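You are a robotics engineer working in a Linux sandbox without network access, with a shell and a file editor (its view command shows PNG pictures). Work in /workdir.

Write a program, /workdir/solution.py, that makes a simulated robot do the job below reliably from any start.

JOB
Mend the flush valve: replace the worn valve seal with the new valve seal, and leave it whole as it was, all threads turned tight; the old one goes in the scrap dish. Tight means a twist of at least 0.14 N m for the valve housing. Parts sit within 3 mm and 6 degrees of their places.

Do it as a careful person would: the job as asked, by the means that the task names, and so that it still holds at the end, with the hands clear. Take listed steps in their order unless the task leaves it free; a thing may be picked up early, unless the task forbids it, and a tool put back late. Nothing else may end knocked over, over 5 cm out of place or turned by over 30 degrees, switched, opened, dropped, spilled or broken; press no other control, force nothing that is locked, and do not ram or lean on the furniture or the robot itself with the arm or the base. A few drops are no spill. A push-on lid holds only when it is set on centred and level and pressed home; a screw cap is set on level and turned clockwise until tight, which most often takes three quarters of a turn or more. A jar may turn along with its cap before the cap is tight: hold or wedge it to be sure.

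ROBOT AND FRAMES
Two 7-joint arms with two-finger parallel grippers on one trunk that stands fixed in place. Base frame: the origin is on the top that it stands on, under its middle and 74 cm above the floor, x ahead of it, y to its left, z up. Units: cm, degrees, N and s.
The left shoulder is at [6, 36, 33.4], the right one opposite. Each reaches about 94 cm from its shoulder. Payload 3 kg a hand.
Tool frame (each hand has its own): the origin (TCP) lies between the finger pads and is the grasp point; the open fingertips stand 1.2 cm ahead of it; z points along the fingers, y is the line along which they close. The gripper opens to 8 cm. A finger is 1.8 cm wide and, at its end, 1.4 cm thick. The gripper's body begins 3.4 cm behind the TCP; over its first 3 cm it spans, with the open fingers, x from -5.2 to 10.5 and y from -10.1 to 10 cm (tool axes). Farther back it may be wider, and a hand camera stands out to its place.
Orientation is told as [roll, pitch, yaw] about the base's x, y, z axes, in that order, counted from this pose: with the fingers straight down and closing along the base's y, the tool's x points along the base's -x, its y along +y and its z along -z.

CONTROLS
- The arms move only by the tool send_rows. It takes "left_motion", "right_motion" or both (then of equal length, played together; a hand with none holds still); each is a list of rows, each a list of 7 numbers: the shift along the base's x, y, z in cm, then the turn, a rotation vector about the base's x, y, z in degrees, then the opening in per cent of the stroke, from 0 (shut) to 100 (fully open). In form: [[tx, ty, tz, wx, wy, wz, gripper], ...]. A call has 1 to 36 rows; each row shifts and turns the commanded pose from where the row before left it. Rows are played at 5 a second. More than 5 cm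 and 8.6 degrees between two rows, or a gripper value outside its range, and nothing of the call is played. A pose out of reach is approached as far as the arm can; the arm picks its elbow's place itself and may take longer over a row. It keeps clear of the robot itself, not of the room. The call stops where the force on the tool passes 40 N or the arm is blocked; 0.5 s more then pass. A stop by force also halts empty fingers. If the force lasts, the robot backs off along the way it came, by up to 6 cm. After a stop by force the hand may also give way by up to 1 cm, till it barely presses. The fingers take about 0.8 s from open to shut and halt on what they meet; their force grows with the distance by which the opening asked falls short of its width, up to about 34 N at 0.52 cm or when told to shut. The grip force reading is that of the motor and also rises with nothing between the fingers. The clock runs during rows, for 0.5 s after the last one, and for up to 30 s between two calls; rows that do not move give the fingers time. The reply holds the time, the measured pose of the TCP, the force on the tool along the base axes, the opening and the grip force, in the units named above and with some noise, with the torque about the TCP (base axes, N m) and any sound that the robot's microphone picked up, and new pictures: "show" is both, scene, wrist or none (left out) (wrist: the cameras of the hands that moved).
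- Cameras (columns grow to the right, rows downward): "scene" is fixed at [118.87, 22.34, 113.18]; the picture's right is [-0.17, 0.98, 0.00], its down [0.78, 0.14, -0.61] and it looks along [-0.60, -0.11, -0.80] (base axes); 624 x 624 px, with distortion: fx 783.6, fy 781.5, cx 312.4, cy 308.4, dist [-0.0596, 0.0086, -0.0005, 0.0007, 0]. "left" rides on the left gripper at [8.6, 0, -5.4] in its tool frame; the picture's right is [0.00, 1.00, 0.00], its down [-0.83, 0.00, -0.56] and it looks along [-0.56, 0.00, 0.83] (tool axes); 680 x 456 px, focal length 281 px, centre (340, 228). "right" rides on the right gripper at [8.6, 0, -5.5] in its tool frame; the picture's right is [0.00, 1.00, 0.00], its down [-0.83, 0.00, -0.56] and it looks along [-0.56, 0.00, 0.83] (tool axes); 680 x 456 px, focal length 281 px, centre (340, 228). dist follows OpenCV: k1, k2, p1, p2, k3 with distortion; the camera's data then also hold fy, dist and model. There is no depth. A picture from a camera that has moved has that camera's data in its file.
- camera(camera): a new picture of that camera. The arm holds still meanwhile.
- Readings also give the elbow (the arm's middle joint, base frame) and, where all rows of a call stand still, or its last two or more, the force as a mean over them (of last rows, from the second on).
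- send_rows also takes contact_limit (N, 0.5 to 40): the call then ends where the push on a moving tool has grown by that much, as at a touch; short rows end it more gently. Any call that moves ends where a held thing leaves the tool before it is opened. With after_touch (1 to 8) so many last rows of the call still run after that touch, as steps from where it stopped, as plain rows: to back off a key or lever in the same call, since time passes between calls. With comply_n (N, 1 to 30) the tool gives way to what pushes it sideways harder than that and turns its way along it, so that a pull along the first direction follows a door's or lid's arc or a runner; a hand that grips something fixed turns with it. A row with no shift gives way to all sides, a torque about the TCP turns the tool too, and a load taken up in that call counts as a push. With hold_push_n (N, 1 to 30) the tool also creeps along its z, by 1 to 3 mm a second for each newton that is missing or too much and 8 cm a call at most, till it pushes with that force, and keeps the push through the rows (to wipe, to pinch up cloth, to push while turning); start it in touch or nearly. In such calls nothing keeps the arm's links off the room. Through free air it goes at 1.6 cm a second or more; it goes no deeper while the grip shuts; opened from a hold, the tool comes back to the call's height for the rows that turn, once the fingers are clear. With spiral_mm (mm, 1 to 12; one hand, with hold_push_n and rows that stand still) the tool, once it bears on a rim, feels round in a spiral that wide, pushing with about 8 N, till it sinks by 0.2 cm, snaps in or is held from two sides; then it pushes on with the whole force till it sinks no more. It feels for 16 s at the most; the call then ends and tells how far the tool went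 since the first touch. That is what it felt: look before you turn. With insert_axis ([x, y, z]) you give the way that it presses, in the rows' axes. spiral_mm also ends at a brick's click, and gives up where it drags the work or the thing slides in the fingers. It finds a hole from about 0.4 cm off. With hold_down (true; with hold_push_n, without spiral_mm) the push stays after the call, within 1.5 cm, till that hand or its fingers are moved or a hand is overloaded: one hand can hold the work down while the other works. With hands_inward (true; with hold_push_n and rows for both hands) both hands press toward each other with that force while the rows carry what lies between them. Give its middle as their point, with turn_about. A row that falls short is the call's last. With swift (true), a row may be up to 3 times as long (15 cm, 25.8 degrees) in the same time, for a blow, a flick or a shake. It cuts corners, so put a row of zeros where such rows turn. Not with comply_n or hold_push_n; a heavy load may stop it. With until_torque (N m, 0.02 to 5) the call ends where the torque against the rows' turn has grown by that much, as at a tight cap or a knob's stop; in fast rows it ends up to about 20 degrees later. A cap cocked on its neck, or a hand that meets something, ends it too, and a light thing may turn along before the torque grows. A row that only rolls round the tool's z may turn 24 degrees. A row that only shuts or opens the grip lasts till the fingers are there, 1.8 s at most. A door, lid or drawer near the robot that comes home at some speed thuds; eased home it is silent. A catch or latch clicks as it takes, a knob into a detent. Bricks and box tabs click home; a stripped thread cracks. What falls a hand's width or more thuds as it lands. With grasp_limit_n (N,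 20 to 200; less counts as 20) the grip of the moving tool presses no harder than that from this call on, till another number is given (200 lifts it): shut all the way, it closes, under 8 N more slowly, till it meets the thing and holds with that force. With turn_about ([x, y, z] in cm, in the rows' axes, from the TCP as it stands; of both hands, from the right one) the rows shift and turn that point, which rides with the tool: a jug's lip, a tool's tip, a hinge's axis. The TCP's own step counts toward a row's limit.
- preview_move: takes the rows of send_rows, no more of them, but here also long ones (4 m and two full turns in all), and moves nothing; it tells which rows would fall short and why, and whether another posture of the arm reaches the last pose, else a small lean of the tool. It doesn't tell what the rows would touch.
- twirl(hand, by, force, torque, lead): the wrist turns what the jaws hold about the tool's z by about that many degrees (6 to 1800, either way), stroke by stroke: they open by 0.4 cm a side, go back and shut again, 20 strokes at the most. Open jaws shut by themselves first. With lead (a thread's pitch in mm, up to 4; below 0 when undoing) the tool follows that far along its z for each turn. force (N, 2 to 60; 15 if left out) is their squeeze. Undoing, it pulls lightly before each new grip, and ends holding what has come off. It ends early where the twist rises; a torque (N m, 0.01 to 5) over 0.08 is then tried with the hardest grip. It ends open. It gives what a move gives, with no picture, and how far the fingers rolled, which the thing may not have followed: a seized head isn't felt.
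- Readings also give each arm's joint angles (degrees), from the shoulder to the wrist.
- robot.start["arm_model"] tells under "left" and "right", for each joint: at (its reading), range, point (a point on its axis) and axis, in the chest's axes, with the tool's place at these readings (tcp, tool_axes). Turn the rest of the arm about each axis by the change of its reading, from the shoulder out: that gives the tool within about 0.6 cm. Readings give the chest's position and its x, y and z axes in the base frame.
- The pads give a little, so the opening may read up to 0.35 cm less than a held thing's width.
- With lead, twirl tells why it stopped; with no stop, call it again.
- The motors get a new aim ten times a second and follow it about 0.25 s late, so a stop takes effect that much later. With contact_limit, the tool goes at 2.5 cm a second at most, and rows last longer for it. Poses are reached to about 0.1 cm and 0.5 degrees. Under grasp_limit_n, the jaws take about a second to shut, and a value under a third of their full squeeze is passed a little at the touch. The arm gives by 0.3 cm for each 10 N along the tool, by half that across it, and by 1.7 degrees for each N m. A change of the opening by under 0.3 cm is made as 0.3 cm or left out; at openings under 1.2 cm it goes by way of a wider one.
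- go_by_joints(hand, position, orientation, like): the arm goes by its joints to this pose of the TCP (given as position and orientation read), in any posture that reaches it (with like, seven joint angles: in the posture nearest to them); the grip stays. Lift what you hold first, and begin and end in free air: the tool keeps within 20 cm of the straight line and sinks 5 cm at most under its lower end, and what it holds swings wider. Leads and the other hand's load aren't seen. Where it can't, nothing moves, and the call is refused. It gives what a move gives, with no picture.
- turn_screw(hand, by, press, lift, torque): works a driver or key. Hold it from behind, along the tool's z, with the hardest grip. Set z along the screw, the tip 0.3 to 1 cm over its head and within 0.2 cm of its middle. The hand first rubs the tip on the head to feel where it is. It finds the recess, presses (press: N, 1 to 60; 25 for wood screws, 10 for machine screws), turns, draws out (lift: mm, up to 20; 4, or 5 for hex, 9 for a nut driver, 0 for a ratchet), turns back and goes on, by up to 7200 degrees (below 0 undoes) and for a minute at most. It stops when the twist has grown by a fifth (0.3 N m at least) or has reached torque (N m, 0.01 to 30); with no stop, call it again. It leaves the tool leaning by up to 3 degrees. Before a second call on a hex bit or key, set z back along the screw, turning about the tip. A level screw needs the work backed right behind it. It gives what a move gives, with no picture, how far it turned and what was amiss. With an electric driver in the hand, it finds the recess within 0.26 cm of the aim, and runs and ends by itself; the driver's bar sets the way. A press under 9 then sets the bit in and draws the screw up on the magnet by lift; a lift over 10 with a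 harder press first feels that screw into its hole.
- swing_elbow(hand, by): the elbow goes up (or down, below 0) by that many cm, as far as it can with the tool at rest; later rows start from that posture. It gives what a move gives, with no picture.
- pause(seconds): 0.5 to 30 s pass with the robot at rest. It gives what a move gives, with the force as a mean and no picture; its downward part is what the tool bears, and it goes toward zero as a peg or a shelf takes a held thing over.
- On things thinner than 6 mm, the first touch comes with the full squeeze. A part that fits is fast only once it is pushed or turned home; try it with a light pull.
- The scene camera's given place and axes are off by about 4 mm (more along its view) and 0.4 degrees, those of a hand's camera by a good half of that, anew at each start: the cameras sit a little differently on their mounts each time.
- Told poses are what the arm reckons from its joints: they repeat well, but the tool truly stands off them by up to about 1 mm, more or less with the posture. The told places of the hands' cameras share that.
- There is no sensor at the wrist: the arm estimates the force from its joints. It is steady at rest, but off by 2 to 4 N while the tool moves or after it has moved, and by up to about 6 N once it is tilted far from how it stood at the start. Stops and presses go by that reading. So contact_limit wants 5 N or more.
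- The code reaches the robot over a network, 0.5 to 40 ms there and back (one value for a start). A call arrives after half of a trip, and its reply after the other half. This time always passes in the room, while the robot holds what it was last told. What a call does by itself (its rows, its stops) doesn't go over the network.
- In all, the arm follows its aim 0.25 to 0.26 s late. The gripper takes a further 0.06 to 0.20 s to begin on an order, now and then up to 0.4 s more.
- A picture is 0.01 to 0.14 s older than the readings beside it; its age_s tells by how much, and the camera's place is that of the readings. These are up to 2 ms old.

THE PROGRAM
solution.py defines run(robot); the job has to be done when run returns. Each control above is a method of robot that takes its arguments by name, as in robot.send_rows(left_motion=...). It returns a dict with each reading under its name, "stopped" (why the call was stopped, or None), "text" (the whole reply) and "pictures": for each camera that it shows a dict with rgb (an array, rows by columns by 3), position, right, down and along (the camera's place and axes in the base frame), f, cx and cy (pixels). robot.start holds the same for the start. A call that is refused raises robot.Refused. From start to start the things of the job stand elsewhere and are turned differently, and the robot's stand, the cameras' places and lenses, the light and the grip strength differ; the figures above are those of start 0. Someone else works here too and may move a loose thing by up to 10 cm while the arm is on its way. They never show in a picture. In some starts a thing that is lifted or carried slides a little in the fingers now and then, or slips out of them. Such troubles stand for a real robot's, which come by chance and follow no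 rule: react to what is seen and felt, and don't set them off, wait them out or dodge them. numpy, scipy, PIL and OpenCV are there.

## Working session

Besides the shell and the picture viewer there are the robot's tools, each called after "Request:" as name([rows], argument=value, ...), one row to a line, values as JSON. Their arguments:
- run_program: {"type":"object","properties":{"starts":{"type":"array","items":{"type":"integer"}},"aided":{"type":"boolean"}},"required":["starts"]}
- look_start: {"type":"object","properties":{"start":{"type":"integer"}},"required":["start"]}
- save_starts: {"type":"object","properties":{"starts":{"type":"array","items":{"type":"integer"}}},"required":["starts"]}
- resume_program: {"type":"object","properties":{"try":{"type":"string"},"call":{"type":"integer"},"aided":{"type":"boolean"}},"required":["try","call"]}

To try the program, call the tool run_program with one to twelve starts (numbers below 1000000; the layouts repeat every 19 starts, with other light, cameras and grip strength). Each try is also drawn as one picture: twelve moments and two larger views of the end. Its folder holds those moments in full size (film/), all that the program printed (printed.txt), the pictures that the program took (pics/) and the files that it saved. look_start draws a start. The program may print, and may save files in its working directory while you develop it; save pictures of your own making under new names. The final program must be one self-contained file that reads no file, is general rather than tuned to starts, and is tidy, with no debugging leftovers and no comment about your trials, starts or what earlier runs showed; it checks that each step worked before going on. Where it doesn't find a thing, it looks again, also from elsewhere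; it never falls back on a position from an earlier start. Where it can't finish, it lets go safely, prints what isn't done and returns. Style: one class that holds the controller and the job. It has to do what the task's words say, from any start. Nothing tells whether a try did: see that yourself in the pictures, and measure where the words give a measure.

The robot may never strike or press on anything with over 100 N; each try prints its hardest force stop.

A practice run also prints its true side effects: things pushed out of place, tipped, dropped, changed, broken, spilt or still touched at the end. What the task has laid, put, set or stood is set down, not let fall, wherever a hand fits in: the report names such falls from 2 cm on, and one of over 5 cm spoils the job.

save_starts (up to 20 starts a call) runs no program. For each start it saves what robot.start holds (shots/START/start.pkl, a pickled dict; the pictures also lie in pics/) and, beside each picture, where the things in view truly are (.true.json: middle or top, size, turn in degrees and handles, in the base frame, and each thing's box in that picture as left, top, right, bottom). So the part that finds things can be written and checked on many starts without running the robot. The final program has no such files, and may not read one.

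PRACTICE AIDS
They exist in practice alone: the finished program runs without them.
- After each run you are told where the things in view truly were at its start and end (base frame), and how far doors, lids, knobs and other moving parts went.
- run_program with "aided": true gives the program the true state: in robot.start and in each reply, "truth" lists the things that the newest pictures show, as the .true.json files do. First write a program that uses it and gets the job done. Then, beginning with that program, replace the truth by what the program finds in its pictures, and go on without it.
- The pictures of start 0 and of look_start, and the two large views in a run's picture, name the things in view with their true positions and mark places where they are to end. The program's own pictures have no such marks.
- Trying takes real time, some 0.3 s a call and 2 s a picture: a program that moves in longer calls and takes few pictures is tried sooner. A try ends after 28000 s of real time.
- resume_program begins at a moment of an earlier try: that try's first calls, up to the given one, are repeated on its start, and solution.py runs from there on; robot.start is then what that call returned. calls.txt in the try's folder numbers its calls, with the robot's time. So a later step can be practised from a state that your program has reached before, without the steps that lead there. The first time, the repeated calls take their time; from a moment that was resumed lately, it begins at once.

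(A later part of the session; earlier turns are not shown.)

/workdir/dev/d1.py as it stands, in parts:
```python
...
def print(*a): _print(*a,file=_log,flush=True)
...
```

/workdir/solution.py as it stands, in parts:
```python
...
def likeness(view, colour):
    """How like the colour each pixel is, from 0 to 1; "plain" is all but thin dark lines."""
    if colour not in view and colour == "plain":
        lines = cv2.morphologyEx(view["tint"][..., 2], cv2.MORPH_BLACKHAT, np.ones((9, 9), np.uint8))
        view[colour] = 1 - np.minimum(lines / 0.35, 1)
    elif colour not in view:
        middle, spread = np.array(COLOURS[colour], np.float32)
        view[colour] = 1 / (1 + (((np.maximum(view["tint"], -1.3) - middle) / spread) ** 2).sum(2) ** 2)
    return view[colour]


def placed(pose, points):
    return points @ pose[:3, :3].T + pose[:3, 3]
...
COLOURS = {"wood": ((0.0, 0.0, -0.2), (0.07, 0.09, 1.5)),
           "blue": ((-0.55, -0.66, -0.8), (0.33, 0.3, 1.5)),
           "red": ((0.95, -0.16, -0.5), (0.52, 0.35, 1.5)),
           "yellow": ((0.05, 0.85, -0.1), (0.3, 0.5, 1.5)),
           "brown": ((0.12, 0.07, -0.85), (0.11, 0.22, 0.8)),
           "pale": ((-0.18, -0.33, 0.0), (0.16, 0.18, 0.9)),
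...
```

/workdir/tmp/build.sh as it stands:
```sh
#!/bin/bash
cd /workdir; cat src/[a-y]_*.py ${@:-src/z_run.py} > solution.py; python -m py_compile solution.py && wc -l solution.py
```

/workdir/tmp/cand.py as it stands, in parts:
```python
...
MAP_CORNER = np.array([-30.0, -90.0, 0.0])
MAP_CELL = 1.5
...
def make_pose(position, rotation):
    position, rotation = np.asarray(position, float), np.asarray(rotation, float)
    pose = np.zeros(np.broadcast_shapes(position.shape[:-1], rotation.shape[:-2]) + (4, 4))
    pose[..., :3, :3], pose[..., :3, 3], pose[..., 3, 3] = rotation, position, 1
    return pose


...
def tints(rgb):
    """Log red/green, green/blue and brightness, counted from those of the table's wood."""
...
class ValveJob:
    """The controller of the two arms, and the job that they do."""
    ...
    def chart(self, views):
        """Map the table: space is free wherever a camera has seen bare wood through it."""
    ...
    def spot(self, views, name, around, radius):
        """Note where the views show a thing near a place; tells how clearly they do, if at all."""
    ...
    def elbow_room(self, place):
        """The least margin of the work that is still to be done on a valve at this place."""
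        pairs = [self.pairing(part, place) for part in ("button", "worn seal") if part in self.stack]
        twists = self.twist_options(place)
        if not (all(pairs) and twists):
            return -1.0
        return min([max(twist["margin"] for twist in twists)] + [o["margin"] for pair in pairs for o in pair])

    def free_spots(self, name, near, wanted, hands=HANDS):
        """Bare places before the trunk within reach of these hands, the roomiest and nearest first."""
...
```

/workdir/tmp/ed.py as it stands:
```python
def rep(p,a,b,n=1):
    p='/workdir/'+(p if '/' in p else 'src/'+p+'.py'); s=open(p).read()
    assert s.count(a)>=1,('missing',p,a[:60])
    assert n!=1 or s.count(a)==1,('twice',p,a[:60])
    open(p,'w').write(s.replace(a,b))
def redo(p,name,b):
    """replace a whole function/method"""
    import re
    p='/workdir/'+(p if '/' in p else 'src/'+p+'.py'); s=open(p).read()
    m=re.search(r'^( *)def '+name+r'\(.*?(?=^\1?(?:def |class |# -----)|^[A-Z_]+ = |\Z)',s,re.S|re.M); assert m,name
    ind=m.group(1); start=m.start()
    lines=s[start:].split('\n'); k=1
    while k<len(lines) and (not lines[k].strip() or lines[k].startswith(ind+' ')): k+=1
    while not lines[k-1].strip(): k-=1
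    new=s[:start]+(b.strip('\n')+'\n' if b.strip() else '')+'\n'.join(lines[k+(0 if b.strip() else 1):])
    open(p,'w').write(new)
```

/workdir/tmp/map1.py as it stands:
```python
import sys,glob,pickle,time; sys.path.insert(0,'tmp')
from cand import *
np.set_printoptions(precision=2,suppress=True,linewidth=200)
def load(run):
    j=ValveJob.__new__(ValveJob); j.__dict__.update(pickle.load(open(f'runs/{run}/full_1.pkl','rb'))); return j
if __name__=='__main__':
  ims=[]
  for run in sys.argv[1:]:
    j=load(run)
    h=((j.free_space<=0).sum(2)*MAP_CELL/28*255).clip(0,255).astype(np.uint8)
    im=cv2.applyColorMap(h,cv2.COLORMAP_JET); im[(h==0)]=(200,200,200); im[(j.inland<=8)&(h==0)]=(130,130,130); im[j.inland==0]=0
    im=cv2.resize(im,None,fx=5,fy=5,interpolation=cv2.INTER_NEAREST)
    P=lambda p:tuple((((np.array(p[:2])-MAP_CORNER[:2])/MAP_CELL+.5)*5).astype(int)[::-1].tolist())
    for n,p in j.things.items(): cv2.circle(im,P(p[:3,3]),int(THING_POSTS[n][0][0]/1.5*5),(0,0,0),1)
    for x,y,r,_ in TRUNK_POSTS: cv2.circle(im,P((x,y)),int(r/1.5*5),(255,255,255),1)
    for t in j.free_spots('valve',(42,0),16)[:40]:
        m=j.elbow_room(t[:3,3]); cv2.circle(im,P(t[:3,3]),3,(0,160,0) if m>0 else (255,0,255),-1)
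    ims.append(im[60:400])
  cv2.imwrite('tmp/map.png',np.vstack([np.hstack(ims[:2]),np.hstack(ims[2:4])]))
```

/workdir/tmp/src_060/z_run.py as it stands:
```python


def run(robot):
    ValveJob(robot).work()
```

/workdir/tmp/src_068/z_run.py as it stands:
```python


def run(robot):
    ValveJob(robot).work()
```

```bash
cd /workdir && python - <<'E'
import sys; sys.path.insert(0,'tmp')
from ed import *
rep('a_view','''        middle, spread = np.array(COLOURS[colour], np.float32)
        view[colour] = 1 / (1 + (((np.maximum(view["tint"], -1.3) - middle) / spread) ** 2).sum(2) ** 2)
''','''        middle, spread = np.array(COLOURS[colour], np.float32)
        off = (np.maximum(view["tint"], -1.3) - middle) / spread
        if colour == "wood":  # in bright light its red is cut off, and reads too low
            off[(view["rgb"][..., 0] > 248) & (off[..., 0] < 0), 0] = 0
        view[colour] = 1 / (1 + (off ** 2).sum(2) ** 2)
''')
E
tmp/build.sh && cp solution.py tmp/cand2.py && cp tmp/final_068.py solution.py; ls runs | wc -l; ls -d runs/*/full_1.pkl | wc -l; ls runs/068_start135 runs/068_start135/pics | head -40; cat runs/068_start135/pics/$(ls runs/068_start135/pics | grep json | sed -n 5p); nproc
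```

```text
1982 solution.py
189
41
runs/068_start135:
calls.txt
film
film.png
pics
printed.txt
solution.py

runs/068_start135/pics:
000_left.json
000_left.png
000_right.json
000_right.png
000_scene.json
000_scene.png
008_right.json
008_right.png
012_right.json
012_right.png
015_right.json
015_right.png
021_left.json
021_left.png
025_left.json
025_left.png
028_left.json
028_left.png
{"position": [53.83, -8.97, 53.28], "right": [-0.9646, 0.2636, -0.0024], "down": [0.2636, 0.9646, 0.007], "along": [0.0042, 0.0062, -1.0], "f": 281.3, "cx": 340.0, "cy": 228.0, "age_s": 0.127}2
```

```bash
cd /workdir && cat > tmp/ph3.py <<'E'
import sys,glob,json,os; sys.path.insert(0,'tmp')
import numpy as np, cv2, importlib
from scipy import ndimage
import cand as A, cand2 as B
def views(run,M):
    fs=[f for f in sorted(glob.glob(f'{run}/pics/*.json')) if '000_' not in f and 'scene' not in f and 'true' not in f][:6]
    out=[]
    for f in fs:
        d=json.load(open(f)); rgb=cv2.imread(f[:-4]+'png')[...,::-1].copy()
        out.append(dict(rgb=rgb,tint=M.tints(rgb),f=d['f'],centre=np.array([d['cx'],d['cy']]),camera=M.make_pose(d['position'],np.transpose([d[k] for k in('right','down','along')]))))
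    return out
for run in sorted(glob.glob('runs/0[4-6]*')):
    if run.split('/')[1][:3] not in ('048','050','052','056','060','068','069'): continue
    res=[]
    for M in (A,B):
        j=M.ValveJob.__new__(M.ValveJob); j.things={}; vs=views(run,M)
        if len(vs)<6: break
        j.chart(vs); s=j.free_space<=0
        lab,n=ndimage.label(s[...,0],np.ones((3,3)))
        res.append((int(s[...,0].sum()),int(s.sum()),int((j.inland>0).sum()),sorted(np.bincount(lab.ravel())[1:].tolist())))
    if len(res)==2:
        clip=max((v['rgb'][...,0]>248).mean() for v in vs)
        print(run[5:],'clip %.2f'%clip,res[0], '' if res[0]==res[1] else res[1],flush=True)
E
time python tmp/ph3.py
```

```text
048_start59 clip 0.11 (842, 11642, 4456, [27, 51, 60, 63, 240, 401]) 
048_start60 clip 0.00 (840, 12963, 4300, [47, 50, 59, 65, 70, 142, 407]) 
048_start61 clip 0.29 (836, 13109, 4350, [36, 50, 60, 63, 108, 519]) (819, 12777, 4350, [36, 50, 60, 63, 99, 511])
048_start62 clip 0.01 (839, 11845, 4404, [29, 50, 57, 62, 250, 391]) 
048_start65 clip 0.08 (705, 9923, 4478, [53, 59, 66, 131, 396]) 
048_start66 clip 0.00 (712, 10775, 4398, [5, 41, 50, 52, 129, 435]) 
048_start68 clip 0.06 (851, 12274, 4536, [52, 55, 61, 284, 399]) 
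048_start69 clip 0.01 (750, 11160, 4473, [57, 57, 60, 142, 434]) 
048_start70 clip 0.29 (754, 10167, 4392, [14, 53, 59, 62, 137, 429]) (754, 10167, 4394, [14, 53, 59, 62, 137, 429])
048_start71 clip 0.03 (817, 12760, 4392, [8, 45, 54, 62, 258, 390]) 
048_start72 clip 0.03 (855, 11318, 4426, [19, 51, 60, 62, 261, 402]) 
048_start75 clip 0.01 (797, 12258, 4376, [60, 63, 196, 478]) 
050_start76 clip 0.04 (750, 11195, 4311, [8, 49, 56, 59, 127, 451]) 
050_start77 clip 0.00 (720, 10786, 4403, [15, 46, 52, 59, 134, 414]) 
050_start78 clip 0.03 (798, 11073, 4445, [14, 47, 58, 61, 224, 394]) 
050_start79 clip 0.01 (714, 10603, 4414, [50, 57, 60, 157, 390]) 
050_start80 clip 0.04 (921, 14666, 4433, [50, 50, 56, 60, 71, 131, 503]) 
050_start81 clip 0.05 (839, 11707, 4465, [31, 53, 57, 61, 239, 398]) 
050_start82 clip 0.00 (900, 13762, 4412, [46, 51, 64, 65, 87, 138, 449]) 
050_start83 clip 0.00 (820, 11941, 4453, [48, 53, 58, 261, 400]) 
050_start84 clip 0.10 (686, 10000, 4425, [46, 57, 60, 135, 388]) 
050_start85 clip 0.03 (751, 10979, 4404, [11, 49, 53, 61, 130, 447]) 
050_start86 clip 0.02 (770, 11449, 4388, [48, 52, 53, 175, 442]) 
050_start87 clip 0.01 (708, 9630, 4295, [50, 55, 61, 142, 400]) 
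052_start88 clip 0.13 (742, 11037, 4450, [54, 60, 60, 136, 432]) 
052_start89 clip 0.14 (739, 10150, 4413, [11, 49, 58, 63, 130, 428]) (739, 10149, 4413, [11, 49, 58, 63, 130, 428])
052_start90 clip 0.01 (830, 12864, 4431, [11, 44, 56, 66, 254, 399]) 
052_start91 clip 0.03 (817, 10920, 4400, [15, 47, 59, 60, 241, 395]) 
052_start92 clip 0.01 (840, 12137, 4505, [48, 51, 61, 282, 398]) 
052_start93 clip 0.01 (833, 13031, 4435, [46, 58, 59, 62, 90, 104, 414]) 
052_start94 clip 0.01 (808, 12394, 4400, [56, 66, 198, 488]) 
052_start95 clip 0.15 (791, 11828, 4365, [14, 49, 55, 59, 162, 452]) 
052_start96 clip 0.08 (747, 11082, 4394, [15, 50, 57, 63, 142, 420]) 
052_start97 clip 0.03 (775, 10897, 4426, [45, 51, 59, 234, 386]) 
052_start98 clip 0.03 (719, 10470, 4416, [11, 51, 59, 64, 142, 392]) 
052_start99 clip 0.02 (859, 13774, 4376, [44, 53, 54, 57, 65, 94, 492]) 
056_start100 clip 0.07 (800, 11011, 4522, [50, 57, 61, 238, 394]) 
056_start101 clip 0.07 (891, 13892, 4416, [47, 59, 62, 63, 84, 126, 450]) 
056_start102 clip 0.07 (816, 12019, 4488, [11, 13, 44, 55, 59, 240, 394]) 
056_start103 clip 0.01 (710, 10394, 4429, [48, 57, 65, 143, 397]) 
056_start104 clip 0.00 (749, 10918, 4381, [11, 46, 58, 58, 136, 440]) 
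056_start105 clip 0.01 (809, 11824, 4405, [54, 57, 60, 194, 444]) 
056_start106 clip 0.00 (829, 11818, 4455, [48, 55, 59, 261, 406]) 
056_start107 clip 0.00 (709, 10605, 4433, [51, 56, 59, 132, 411]) 
056_start108 clip 0.02 (793, 11650, 4327, [11, 26, 28, 49, 57, 62, 122, 438]) 
056_start109 clip 0.16 (830, 12871, 4420, [14, 47, 57, 62, 260, 390]) 
056_start110 clip 0.19 (809, 11538, 4544, [49, 56, 59, 253, 392]) 
056_start111 clip 0.06 (852, 12286, 4540, [48, 55, 62, 285, 402]) 
060_start112 clip 0.19 (698, 10362, 4421, [51, 58, 63, 138, 388]) 
060_start113 clip 0.01 (804, 12509, 4372, [14, 17, 56, 63, 180, 474]) 
060_start114 clip 0.04 (720, 10950, 4363, [5, 47, 49, 56, 133, 430]) 
060_start115 clip 0.01 (699, 10237, 4446, [52, 52, 59, 135, 401]) 
060_start116 clip 0.00 (801, 11242, 4458, [29, 45, 54, 58, 229, 386]) 
060_start117 clip 0.01 (693, 10440, 4342, [47, 53, 60, 156, 377]) 
060_start118 clip 0.00 (842, 12479, 4457, [26, 50, 61, 64, 145, 496]) 
060_start119 clip 0.00 (832, 11668, 4398, [17, 51, 57, 58, 253, 396]) 
060_start123 clip 0.01 (840, 12810, 4361, [15, 32, 36, 53, 60, 61, 119, 464]) 
060_start126 clip 0.48 (810, 12985, 4480, [5, 54, 56, 57, 63, 138, 437]) (751, 11511, 4480, [56, 57, 63, 138, 437])
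060_start127 clip 0.01 (740, 10175, 4412, [11, 50, 60, 62, 127, 430]) 
060_start129 clip 0.05 (804, 11371, 4549, [51, 53, 63, 234, 403]) 
068_start130 clip 0.00 (846, 12279, 4575, [47, 52, 63, 285, 399]) 
068_start131 clip 0.03 (704, 10477, 4423, [48, 57, 61, 138, 400]) 
068_start132 clip 0.00 (800, 12481, 4417, [57, 64, 205, 474]) 
068_start133 clip 0.03 (766, 11459, 4334, [14, 51, 55, 63, 133, 450]) 
068_start134 clip 0.00 (760, 11110, 4352, [31, 56, 60, 64, 106, 443]) 
068_start135 clip 0.22 (820, 11463, 4540, [14, 47, 57, 60, 249, 393]) (806, 11197, 4541, [47, 57, 60, 249, 393])
068_start136 clip 0.03 (718, 10568, 4332, [50, 60, 65, 149, 394]) 
068_start137 clip 0.01 (802, 12175, 4403, [13, 47, 56, 59, 136, 491]) 
068_start138 clip 0.02 (787, 11048, 4457, [16, 49, 51, 56, 226, 389]) 
068_start139 clip 0.41 (737, 10307, 4432, [48, 59, 83, 132, 415]) (716, 10005, 4472, [48, 59, 62, 132, 415])
068_start140 clip 0.01 (844, 12248, 4547, [51, 57, 64, 267, 405]) 
068_start148 clip 0.03 (810, 11171, 4547, [50, 58, 60, 242, 400]) 
069_start1009 clip 0.00 (824, 11306, 4547, [51, 59, 62, 252, 400]) 
069_start1012 clip 0.02 (796, 10986, 4514, [52, 53, 63, 235, 393]) 
069_start1028 clip 0.06 (843, 11674, 4478, [23, 48, 59, 63, 245, 405]) 
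069_start1031 clip 0.06 (824, 11792, 4461, [31, 49, 56, 56, 243, 389]) 
069_start1047 clip 0.05 (790, 10889, 4402, [46, 53, 60, 234, 397]) 
069_start1050 clip 0.03 (804, 11249, 4433, [54, 58, 59, 231, 402]) 
069_start1066 clip 0.07 (843, 12218, 4440, [35, 54, 56, 58, 250, 390]) 
069_start135 clip 0.22 (816, 11334, 4538, [8, 47, 57, 64, 248, 392]) (808, 11182, 4538, [47, 57, 64, 248, 392])
real	0m45.055s
user	0m43.818s
sys	0m0.380s
```

```bash
cd /workdir && cp tmp/cand2.py tmp/cand.py && cat > tmp/ph4.py <<'E'
import sys,glob,json,os,pickle; sys.path.insert(0,'tmp')
from cand import *
from map1 import load
import cand as M
def views(run):
    fs=[f for f in sorted(glob.glob(f'{run}/pics/*.json')) if '000_' not in f and 'scene' not in f and 'true' not in f][:6]
    out=[]
    for f in fs:
        d=json.load(open(f)); rgb=cv2.imread(f[:-4]+'png')[...,::-1].copy()
        out.append(dict(rgb=rgb,tint=M.tints(rgb),f=d['f'],centre=np.array([d['cx'],d['cy']]),hidden=np.zeros(rgb.shape[:2],np.uint8),camera=M.make_pose(d['position'],np.transpose([d[k] for k in('right','down','along')]))))
    return out
j=load('069_start135'); vs=[]
for f in sorted(glob.glob('runs/069_start135/v*.pkl')):
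    v=pickle.load(open(f,'rb')); v={k:x for k,x in v.items() if k not in COLOURS}; v['tint']=tints(v['rgb']); v['camera']=v['tool']@j.mounts[v['hand']]@v['on_hand']; vs.append(v)
j.chart(vs); print([round(j.elbow_room(t[:3,3]),1) for t in j.free_spots('valve',(42,0),16)[:40]],flush=True)
for run in sorted(glob.glob('runs/0[4-6]*')):
    if run.split('/')[1][:3] not in ('052','056','060','068'): continue
    j=load('069_start135'); j.things={}; vs=views(run)
    ok=[j.spot(vs,n,(35,0),55) for n in ('valve','seal','dish')]
    j.chart(vs); s=j.free_space<=0
    lab,n=ndimage.label(s[...,0],np.ones((3,3))); out=[]
    for i in range(1,n+1):
        c=np.argwhere(lab==i)*MAP_CELL+MAP_CORNER[:2]
        if len(c)<45: out.append((len(c),c.mean(0).round().tolist(),float(s[lab==i].sum(1).max()*MAP_CELL)))
    print(run[5:],int(run.split('start')[1])%19,all(ok),out,flush=True)
E
time python tmp/ph4.py
```

```text
[np.float64(1.5), -1.0, -1.0, -1.0, -1.0, -1.0, -1.0, -1.0, np.float64(2.9), -1.0, -1.0, -1.0, -1.0, -1.0, -1.0, np.float64(3.0), -1.0, -1.0, np.float64(2.2), -1.0]
052_start88 12 True []
052_start89 13 True [(11, [-15.0, 0.0], 10.5)]
052_start90 14 True [(11, [-15.0, 0.0], 12.0)]
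052_start91 15 True [(15, [5.0, 56.0], 28.5)]
052_start92 16 True []
052_start93 17 True []
052_start94 18 True []
052_start95 0 True [(14, [-14.0, 0.0], 28.5)]
052_start96 1 True [(15, [82.0, 54.0], 28.5)]
052_start97 2 True []
052_start98 3 True [(11, [-15.0, 0.0], 10.5)]
052_start99 4 True []
056_start100 5 True []
056_start101 6 True []
056_start102 7 True [(11, [-2.0, -52.0], 28.5), (13, [4.0, -57.0], 28.5)]
056_start103 8 True []
056_start104 9 True [(11, [-15.0, 0.0], 10.5)]
056_start105 10 True []
056_start106 11 True []
056_start107 12 True []
056_start108 13 True [(11, [-15.0, 0.0], 10.5), (28, [47.0, 69.0], 28.5), (26, [82.0, 37.0], 28.5)]
056_start109 14 True [(14, [-14.0, 0.0], 13.5)]
056_start110 15 True []
056_start111 16 True []
060_start112 17 True []
060_start113 18 True [(17, [-12.0, 27.0], 28.5), (14, [-6.0, 19.0], 28.5)]
060_start114 0 True [(5, [-15.0, 0.0], 9.0)]
060_start115 1 True []
060_start116 2 True [(29, [2.0, 56.0], 28.5)]
060_start117 3 True []
060_start118 4 True [(26, [83.0, 54.0], 28.5)]
060_start119 5 True [(17, [5.0, 56.0], 28.5)]
060_start123 9 True [(15, [-14.0, 0.0], 13.5), (32, [46.0, 71.0], 28.5), (36, [83.0, 37.0], 28.5)]
060_start126 12 True []
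060_start127 13 True [(11, [-15.0, 0.0], 12.0)]
060_start129 15 True []
068_start130 16 True []
068_start131 17 True []
068_start132 18 True []
068_start133 0 True [(14, [-14.0, 0.0], 28.5)]
068_start134 1 True [(31, [78.0, 57.0], 28.5)]
068_start135 2 True []
068_start136 3 True []
068_start137 4 True [(13, [82.0, 54.0], 28.5)]
068_start138 5 True [(16, [3.0, 56.0], 28.5)]
068_start139 6 True []
068_start140 7 True []
068_start148 15 True []
real	1m12.314s
user	1m12.128s
sys	0m0.380s
```

```bash
cd /workdir && sed -n 330,520p src/h_job.py; cat src/a_xmodels.py
```

```text
        self.bear(hand, 2)
        self.send(hand, self.aim[hand][None].repeat(3, 0), hold_push_n=force, spiral_mm=5)
        self.aim[hand] = self.pose(hand)
        if self.foot_height(hand) > height + 0.4 and self.sink(hand, height - 0.5, force) > height + 0.4:
            raise RuntimeError(f"the {self.loads[hand]['name']} does not go on the rod")

    def tap(self, hand, force):
        """Ease off and press the load down again with about this force."""
        eased = lifted_to(self.aim[hand], self.pose(hand)[2, 3] + 0.2)
        self.send(hand, np.array([eased] * 2))
        self.nudge(hand, -0.2 - force / STIFFNESS, 0.2)

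    def find_hole(self, hand):
        """Touch the seal on the rod, spot after spot, till the tip is in its hole; tells the rim's height.

        Rubber drags the loose valve, so the seal is lifted between the spots. The first is well off
        the hole. Where the hand gets lower than there, light taps draw the valve in under it.
        """
        side, rim = self.aim[hand][:3, 1], 0.0
        for shift in (0.8 * side, 0 * side, *0.35 * heading(AZIMUTHS[::4]), *0.65 * heading(AZIMUTHS[2::4])):
            self.near_tip(hand, shift)
            self.sink(hand, ROD_TIP - 0.8, 6)
            rim = max(rim, self.pose(hand)[2, 3])
            for _ in range(5):
                if 0.04 < rim - self.pose(hand)[2, 3] < 0.2:
                    self.tap(hand, 7)
            if rim - self.pose(hand)[2, 3] >= 0.2:
                return rim
            self.move(hand, lifted_to(self.aim[hand], rim + 1))
            self.confirm(hand, "valve")
        raise RuntimeError("the hole of the seal is not to be found")

    def start_seal(self, hand):
        """Press the seal on the tip of the rod with growing force, and make sure that it is on."""
        rim = self.find_hole(hand)
        for force in range(7, 32, 3):
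            if self.pose(hand)[2, 3] > rim - 1.1 and self.push(hand) < 27:
                self.tap(hand, force)
        self.bear(hand, 0)
        self.look(hand, "valve")
        off = (self.pose(hand) @ self.loads[hand]["grip"])[:2, 3] - self.place("valve")[:2]
        depth = rim - self.pose(hand)[2, 3]
        if depth < 0.9 or np.linalg.norm(off) > 0.6:
            self.pull_test(hand)
        self.leave_on(hand, ROD_TIP - depth)

    def pull_test(self, hand):
        """Make sure that the load holds on the rod, by lifting the valve with it."""
        if not self.valve_follows(hand, 1.2):
            raise RuntimeError(f"the {self.loads[hand]['name']} does not hold on the rod")
        self.nudge(hand, -1.2)

    def leave_on(self, hand, height):
        """Let go of the load at this height on the valve, and see that it stays there."""
        part = self.loads[hand]["name"]
        self.stack[part] = height
        self.let_go(hand)
        self.withdraw(hand)
        self.look(hand, "valve")
        if not self.shows(hand, part):
            self.lose(hand, part)

    def fit_seal(self):
        """Start the new seal on the rod, and press it some way down."""
        if "seal" not in self.stack:
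            self.start_seal(self.bring("seal"))
        option = self.over_valve(lambda: self.grip_options("valve", self.things["valve"]))
        self.stack["seal"] = self.press_seal(option, 9, 30)
        if self.stack["seal"] > 10.8:
            raise RuntimeError("the seal does not slide down the rod")

    def fit_plunger(self):
        if self.stack.get("plunger") != SEATS["plunger"]:
            self.lift_plunger()  # should it have dropped on the rod
            hand = self.bring("plunger")
            self.near_tip(hand)
            self.thread_on(hand, 12.9, 7)
            self.sink(hand, SEATS["plunger"] - 0.2, 24, 0.25)
            self.bear(hand, 26)
            self.bear(hand, 3)
            self.check_load(self.snap(hand))
            self.stack["seal"] = self.foot_height(hand) - GRIPS["seal"][2]
            if self.stack["seal"] > SEATS["seal"] + 0.35:
                raise RuntimeError("the seal has not gone home")
            self.stack["seal"] = SEATS["seal"]
            self.leave_on(hand, SEATS["plunger"])

    def set_housing_on(self):
        """Set the housing on turned as it sat; its thread brings it round to that again."""
        if "housing" not in self.stack:
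            hand = self.bring("housing", keep_yaw=True)
            self.near_tip(hand)
            self.sink(hand, 5.0, 9, 0.45)
            if self.sink(hand, 1.8, 8) > 3.3:
                raise RuntimeError("the housing does not go down on its thread")
            self.leave_on(hand, SEATS["housing"] + THREAD_RISE)

    def tighten_housing(self):
        """Turn the housing on till the base turns along, which under this push takes some 0.35 N m."""
        option = self.over_valve(lambda: self.twist_options(self.place("valve")))
        hand, azimuth = option["hand"], stance(option["path"][-1])[0]
        self.grasp(option, "valve", "housing", self.stack["housing"])
        self.jaws(hand, 8)
        for _ in range(20):
            self.regrip(hand, azimuth)
            degrees = np.clip(THREAD - 10 - self.screwed, 30, STROKE)
            if self.stroke(hand, -degrees, 22, degrees / 8) < -6 and self.screwed > THREAD - 150:
                self.stack["housing"] = SEATS["housing"]
                return self.withdraw(hand)
        raise RuntimeError("the housing does not get tight")

    def fit_button(self):
        """Press the button on, turned as it sat, until it snaps or holds when it is pulled."""
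        self.pull_button()  # should it have dropped on the rod
        for _ in range(3):
            hand = self.bring("button", keep_yaw=True)
            held = self.pose(hand) @ self.loads[hand]["grip"]
            if abs(turn_between(self.things["valve"], held)[2]) < 2:
                break
        self.near_tip(hand)
        self.thread_on(hand, SEATS["button"] + 0.5, 9)
        self.heard = ""
        self.sink(hand, SEATS["button"] - 2, 30, 0.1)
        self.bear(hand, 0)
        if "snap" not in self.heard:
            self.pull_test(hand)
        self.leave_on(hand, SEATS["button"])

    def return_valve(self):
        """Stand the valve back as it stood, if the work has moved or turned it."""
        if self.carrying("valve"):  # the grip has not served, so it is set down for a new one
            self.make_room()
        off = np.linalg.inv(self.home) @ self.things["valve"]
        if np.linalg.norm(off[:2, 3]) > 3 or abs(yaw_of(off)) > 18:
            self.shift_valve(self.homes(), True)

    def clear_hands(self):
        for hand in HANDS:
            self.withdraw(hand)
        for hand in HANDS:
            self.rest(hand)

    def steps(self):
        return [("look over the table", self.survey),
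                ("pull the button off", self.pull_button),
                ("unscrew the housing", self.unscrew_housing),
                ("lift the plunger off", self.lift_plunger),
                ("pull the worn seal off", self.pull_worn_seal),
                ("lay the worn seal in the scrap dish", self.scrap_worn_seal),
                ("put the new seal on", self.fit_seal),
                ("push the seal home with the plunger", self.fit_plunger),
                ("set the housing on", self.set_housing_on),
                ("turn the housing tight", self.tighten_housing),
                ("press the button on", self.fit_button),
                ("stand the valve back in its place", self.return_valve),
                ("take the hands clear", self.clear_hands)]


# Colours as tints: their middle and how far they spread.
COLOURS = {"wood": ((0.0, 0.0, -0.2), (0.07, 0.09, 1.5)),
           "blue": ((-0.55, -0.66, -0.8), (0.33, 0.3, 1.5)),
           "red": ((0.95, -0.16, -0.5), (0.52, 0.35, 1.5)),
           "yellow": ((0.05, 0.85, -0.1), (0.3, 0.5, 1.5)),
           "brown": ((0.12, 0.07, -0.85), (0.11, 0.22, 0.8)),
           "pale": ((-0.18, -0.33, 0.0), (0.16, 0.18, 0.9)),
           "slate": ((-0.22, -0.37, -0.9), (0.17, 0.2, 0.8)),
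           "black": ((-0.19, -0.33, -1.3), (0.22, 0.28, 0.9))}
OUTLINE_POINTS = 90
# The things as convex solids, top first, each with its foot at the origin.
SOLIDS = {"button": [("pale", body((2.08, 0), (2.08, 1.7), (1.9, 1.9)))],
          "housing": [("blue", body((2.8, -0.1), (2.8, 9.5), (2.1, 10.2)))],
          "plunger": [(None, body((0.9, 3), (0.9, 6.4))), ("yellow", body((2.17, 0.55), (2.17, 2.95))),
                      (None, body((2.05, 0), (2.05, 0.5)))],
          "seal": [("red", body((2.22, 0), (2.22, 0.45), (1.92, 1.4)))],
          "worn seal": [("brown", body((2.22, 0), (2.22, 0.45), (1.92, 1.4)))],
          "base": [(None, body((0.4, 3.4), (0.4, 13.8))), (None, body((3.1, 1.1), (3.1, 2.2), (2.5, 3.4))),
                   ("slate", body((1.66, 0.3), (1.66, 1.05), stretch=(4.1, 2.5)))],
          "dish": [("black", body((1.5, 0), (1.5, 2.2), stretch=(3.85, 3.85)))]}
BUTTON_RING = [("plain", body((1.69, 1.9)))]  # the circle that is printed on the button
# Heights of the parts' feet in the whole valve, top part first, and of the tip of its rod.
SEATS = {"button": 12.4, "housing": 2.2, "plunger": 4.8, "worn seal": 3.4, "seal": 3.4, "base": 0.0}
ROD_TIP = 13.8
TRAY_FLOOR = 0.4
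PLATE = np.array([5.75, 4.15, 1.1])  # half the length and width of the valve's plate, and its top
THREAD = 720.0  # degrees from where the housing catches to where it is tight
THREAD_RISE = 0.6  # how much higher it sits before that turn
STROKE = 96.0
# How things are held: height of the grip over the foot, their width, and their own height.
GRIPS = {"button": (1.45, 4.1, 1.9), "housing": (9.2, 5.55, 10.2), "plunger": (6.1, 1.75, 6.4),
         "seal": (1.38, 4.0, 1.4), "worn seal": (1.5, 4.0, 1.4),
         "valve": (11.6, 5.55, 14.3), "base": (12.6, 0.75, 13.8), "lying button": (2.3, 4.1, 4.2),
         "lying housing": (3.1, 5.55, 5.6), "lying plunger": (2.4, 1.75, 4.4), "lying seal": (2.2, 4.1, 3.7)}
# The tilts at which a part that has fallen can be told from its outline.
TILTS = {"button": (0, 90), "housing": (0, 90, 180), "plunger": (0, 90), "seal": (0, 180)}
# Parts on their side: the height of their axis, how far from their foot they are gripped,
# and how far the hand leans to stand them up.
LYING = {"button": (2.08, 0.95, 48), "housing": (2.8, 7.0, 90), "plunger": (2.15, 5.4, 80)}
LEANS = (0, 15, 30, 45, 60)  # those at which the whole valve may be gripped
ON_TABLE = np.eye(6)[[0, 1, 5]]
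IN_HAND = np.eye(6)[:3]


def grip_pose(name, foot, azimuth, lean=0.0):
    """Where the hand grips a thing that stands at this place."""
    short = 0.3 * np.sin(np.radians(lean))
    return hand_pose(foot + UP * GRIPS[name][0] - short * heading(azimuth), azimuth, lean)


def tipped(part, tilt):
    """The pose of a part that leans, lies on its side (90) or on its head (180), seen from its place."""
    turn = spin(SIDEWAYS, tilt)
    if tilt == 90:
        return make_pose((-LYING[part][1], 0, LYING[part][0]), turn)
    return make_pose(-UP * min((corners @ turn[2]).min() for _, corners in SOLIDS[part]), turn)


def markings(view, pose):
    """A square picture, from straight above, of the dark print on a standing button."""
    x, y = np.meshgrid(*[np.linspace(-2, 2, 101)] * 2)
    centred = fit([view], BUTTON_RING, pose, ON_TABLE[:2], 0.5)
    face = placed(centred, np.stack([x, y, np.full_like(x, GRIPS["button"][2])], -1))
    light = lookup(view["tint"][..., 2], project(view, face)).astype(np.float32)
    narrow = cv2.getStructuringElement(cv2.MORPH_ELLIPSE, (25, 25))  # shadows are wider than this
    return cv2.morphologyEx(light, cv2.MORPH_BLACKHAT, narrow) * (np.hypot(x, y) < 1.48)


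def holder_poses(place, azimuth, height):
    """A level hand that holds the valve at this height: above and behind it, behind it, and on it."""
    behind = at_height(place, height) - 12 * heading(azimuth)
    points = at_height(behind, 22), behind, at_height(place, height) - 0.4 * heading(azimuth)
    return hand_pose(np.array(points), azimuth, 90)


def down_to(pose, height):
    """The path straight down to a pose from this far above it."""
    return polyline(shifted(pose, UP * height), pose)


def yaw_of(pose):
    return np.degrees(np.arctan2(pose[1, 0], pose[0, 0]))


def turned(pose, degrees):
    """The pose turned about the upright through its own origin."""
    return make_pose(pose[:3, 3], spin(UP, degrees) @ pose[:3, :3])
```

```bash
cd /workdir && cat runs/068_start140/printed.txt; wc -l runs/068_start140/calls.txt; grep -n "until_torque" runs/068_start140/calls.txt | cut -c1-260; head -c 1500 runs/068_start140/calls.txt
```

```text
The flush valve is mended.
498 runs/068_start140/calls.txt
1 1.5 s send_rows
2 2.9 s send_rows
3 8.6 s send_rows
4 8.6 s preview_move
5 12.8 s send_rows
6 12.8 s preview_move
7 12.8 s camera
8 15.8 s send_rows
9 15.8 s preview_move
10 15.9 s camera
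11 19.2 s send_rows
12 19.2 s preview_move
13 19.3 s camera
14 22.6 s send_rows
15 22.6 s preview_move
16 27.5 s send_rows
17 27.5 s preview_move
18 27.5 s camera
19 30.5 s send_rows
20 30.5 s preview_move
21 30.5 s camera
22 33.9 s send_rows
23 33.9 s preview_move
24 33.9 s camera
25 37.3 s send_rows
26 37.3 s preview_move
27 46.6 s send_rows
28 46.6 s preview_move
29 46.6 s camera
30 49.1 s send_rows
31 53.9 s send_rows
32 53.9 s preview_move
33 53.9 s camera
34 55.1 s send_rows
35 56.0 s send_rows
36 57.6 s send_rows
37 60.3 s send_rows
38 61.6 s send_rows
39 62.7 s send_rows
40 64.0 s send_rows
41 64.0 s camera
42 65.3 s send_rows
43 67.0 s send_rows
44 68.1 s send_rows
45 69.9 s send_rows
46 69.9 s camera
47 77.1 s send_rows
48 77.1 s camera
49 78.4 s send_rows
50 78.4 s camera
51 81.1 s send_rows
52 83.4 s send_rows
53 90.5 s send_rows
54 90.6 s preview_move
55 96.1 s send_rows
56 96.1 s preview_move
57 96.1 s camera
58 98.0 s send_rows
59 99.6 s send_rows
60 101.9 s send_rows
61 103.0 s send_rows
62 104.1 s send_rows
63 106.0 s send_rows
64 106.0 s camera
65 109.0 s send_rows
66 109.0 s preview_move
67 109.0 s camera
68 110.4 s send_rows
69 112.3 s send_rows
70 112.4 s camera
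71 113.5 s send_rows
72 116.1 s send_rows
73 117.2 s send_rows
74 119.0 s send_rows
75 120.9 s send_rows
76 
```

```bash
cd /workdir && ls runs/068_start140/pics | grep png | tr '\n' ' '; python - <<'E'
import glob,cv2,numpy as np
fs=sorted(f for f in glob.glob('runs/068_start140/pics/*.png') if 'scene' not in f)[2:]
ims=[]
for f in fs[12:60]:
    im=cv2.resize(cv2.imread(f),(340,228)); cv2.putText(im,f.split('/')[-1][:5],(3,14),0,.5,(0,0,255),1); ims.append(im)
while len(ims)%6: ims.append(ims[0]*0)
cv2.imwrite('tmp/m.png',np.vstack([np.hstack(ims[i:i+6]) for i in range(0,len(ims),6)]))
E
```

```text
000_left.png 000_right.png 000_scene.png 008_right.png 012_right.png 015_right.png 021_left.png 025_left.png 028_left.png 035_left.png 040_right.png 049_right.png 055_right.png 058_right.png 060_right.png 070_right.png 078_right.png 082_right.png 085_right.png 096_right.png 106_right.png 115_right.png 124_right.png 135_right.png 145_right.png 154_right.png 163_right.png 172_right.png 176_right.png 179_right.png 184_right.png 190_right.png 193_right.png 197_right.png 202_right.png 207_right.png 213_right.png 217_right.png 221_left.png 224_left.png 265_left.png 266_left.png 273_left.png 278_right.png 281_right.png 287_right.png 291_right.png 294_right.png 301_right.png 322_right.png 325_right.png 326_right.png 329_right.png 338_right.png 342_right.png 347_right.png 351_right.png 365_right.png 369_right.png 370_right.png 373_right.png 376_right.png 381_right.png 386_right.png 396_right.png 397_right.png 403_left.png 406_left.png 420_left.png 429_left.png 438_left.png 447_left.png 456_left.png 465_left.png 475_left.png 483_left.png 494_left.png 498_left.png 501_left.png 506_left.png 510_left.png 522_left.png 523_left.png 526_left.png 529_left.png 537_left.png 544_left.png 
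```

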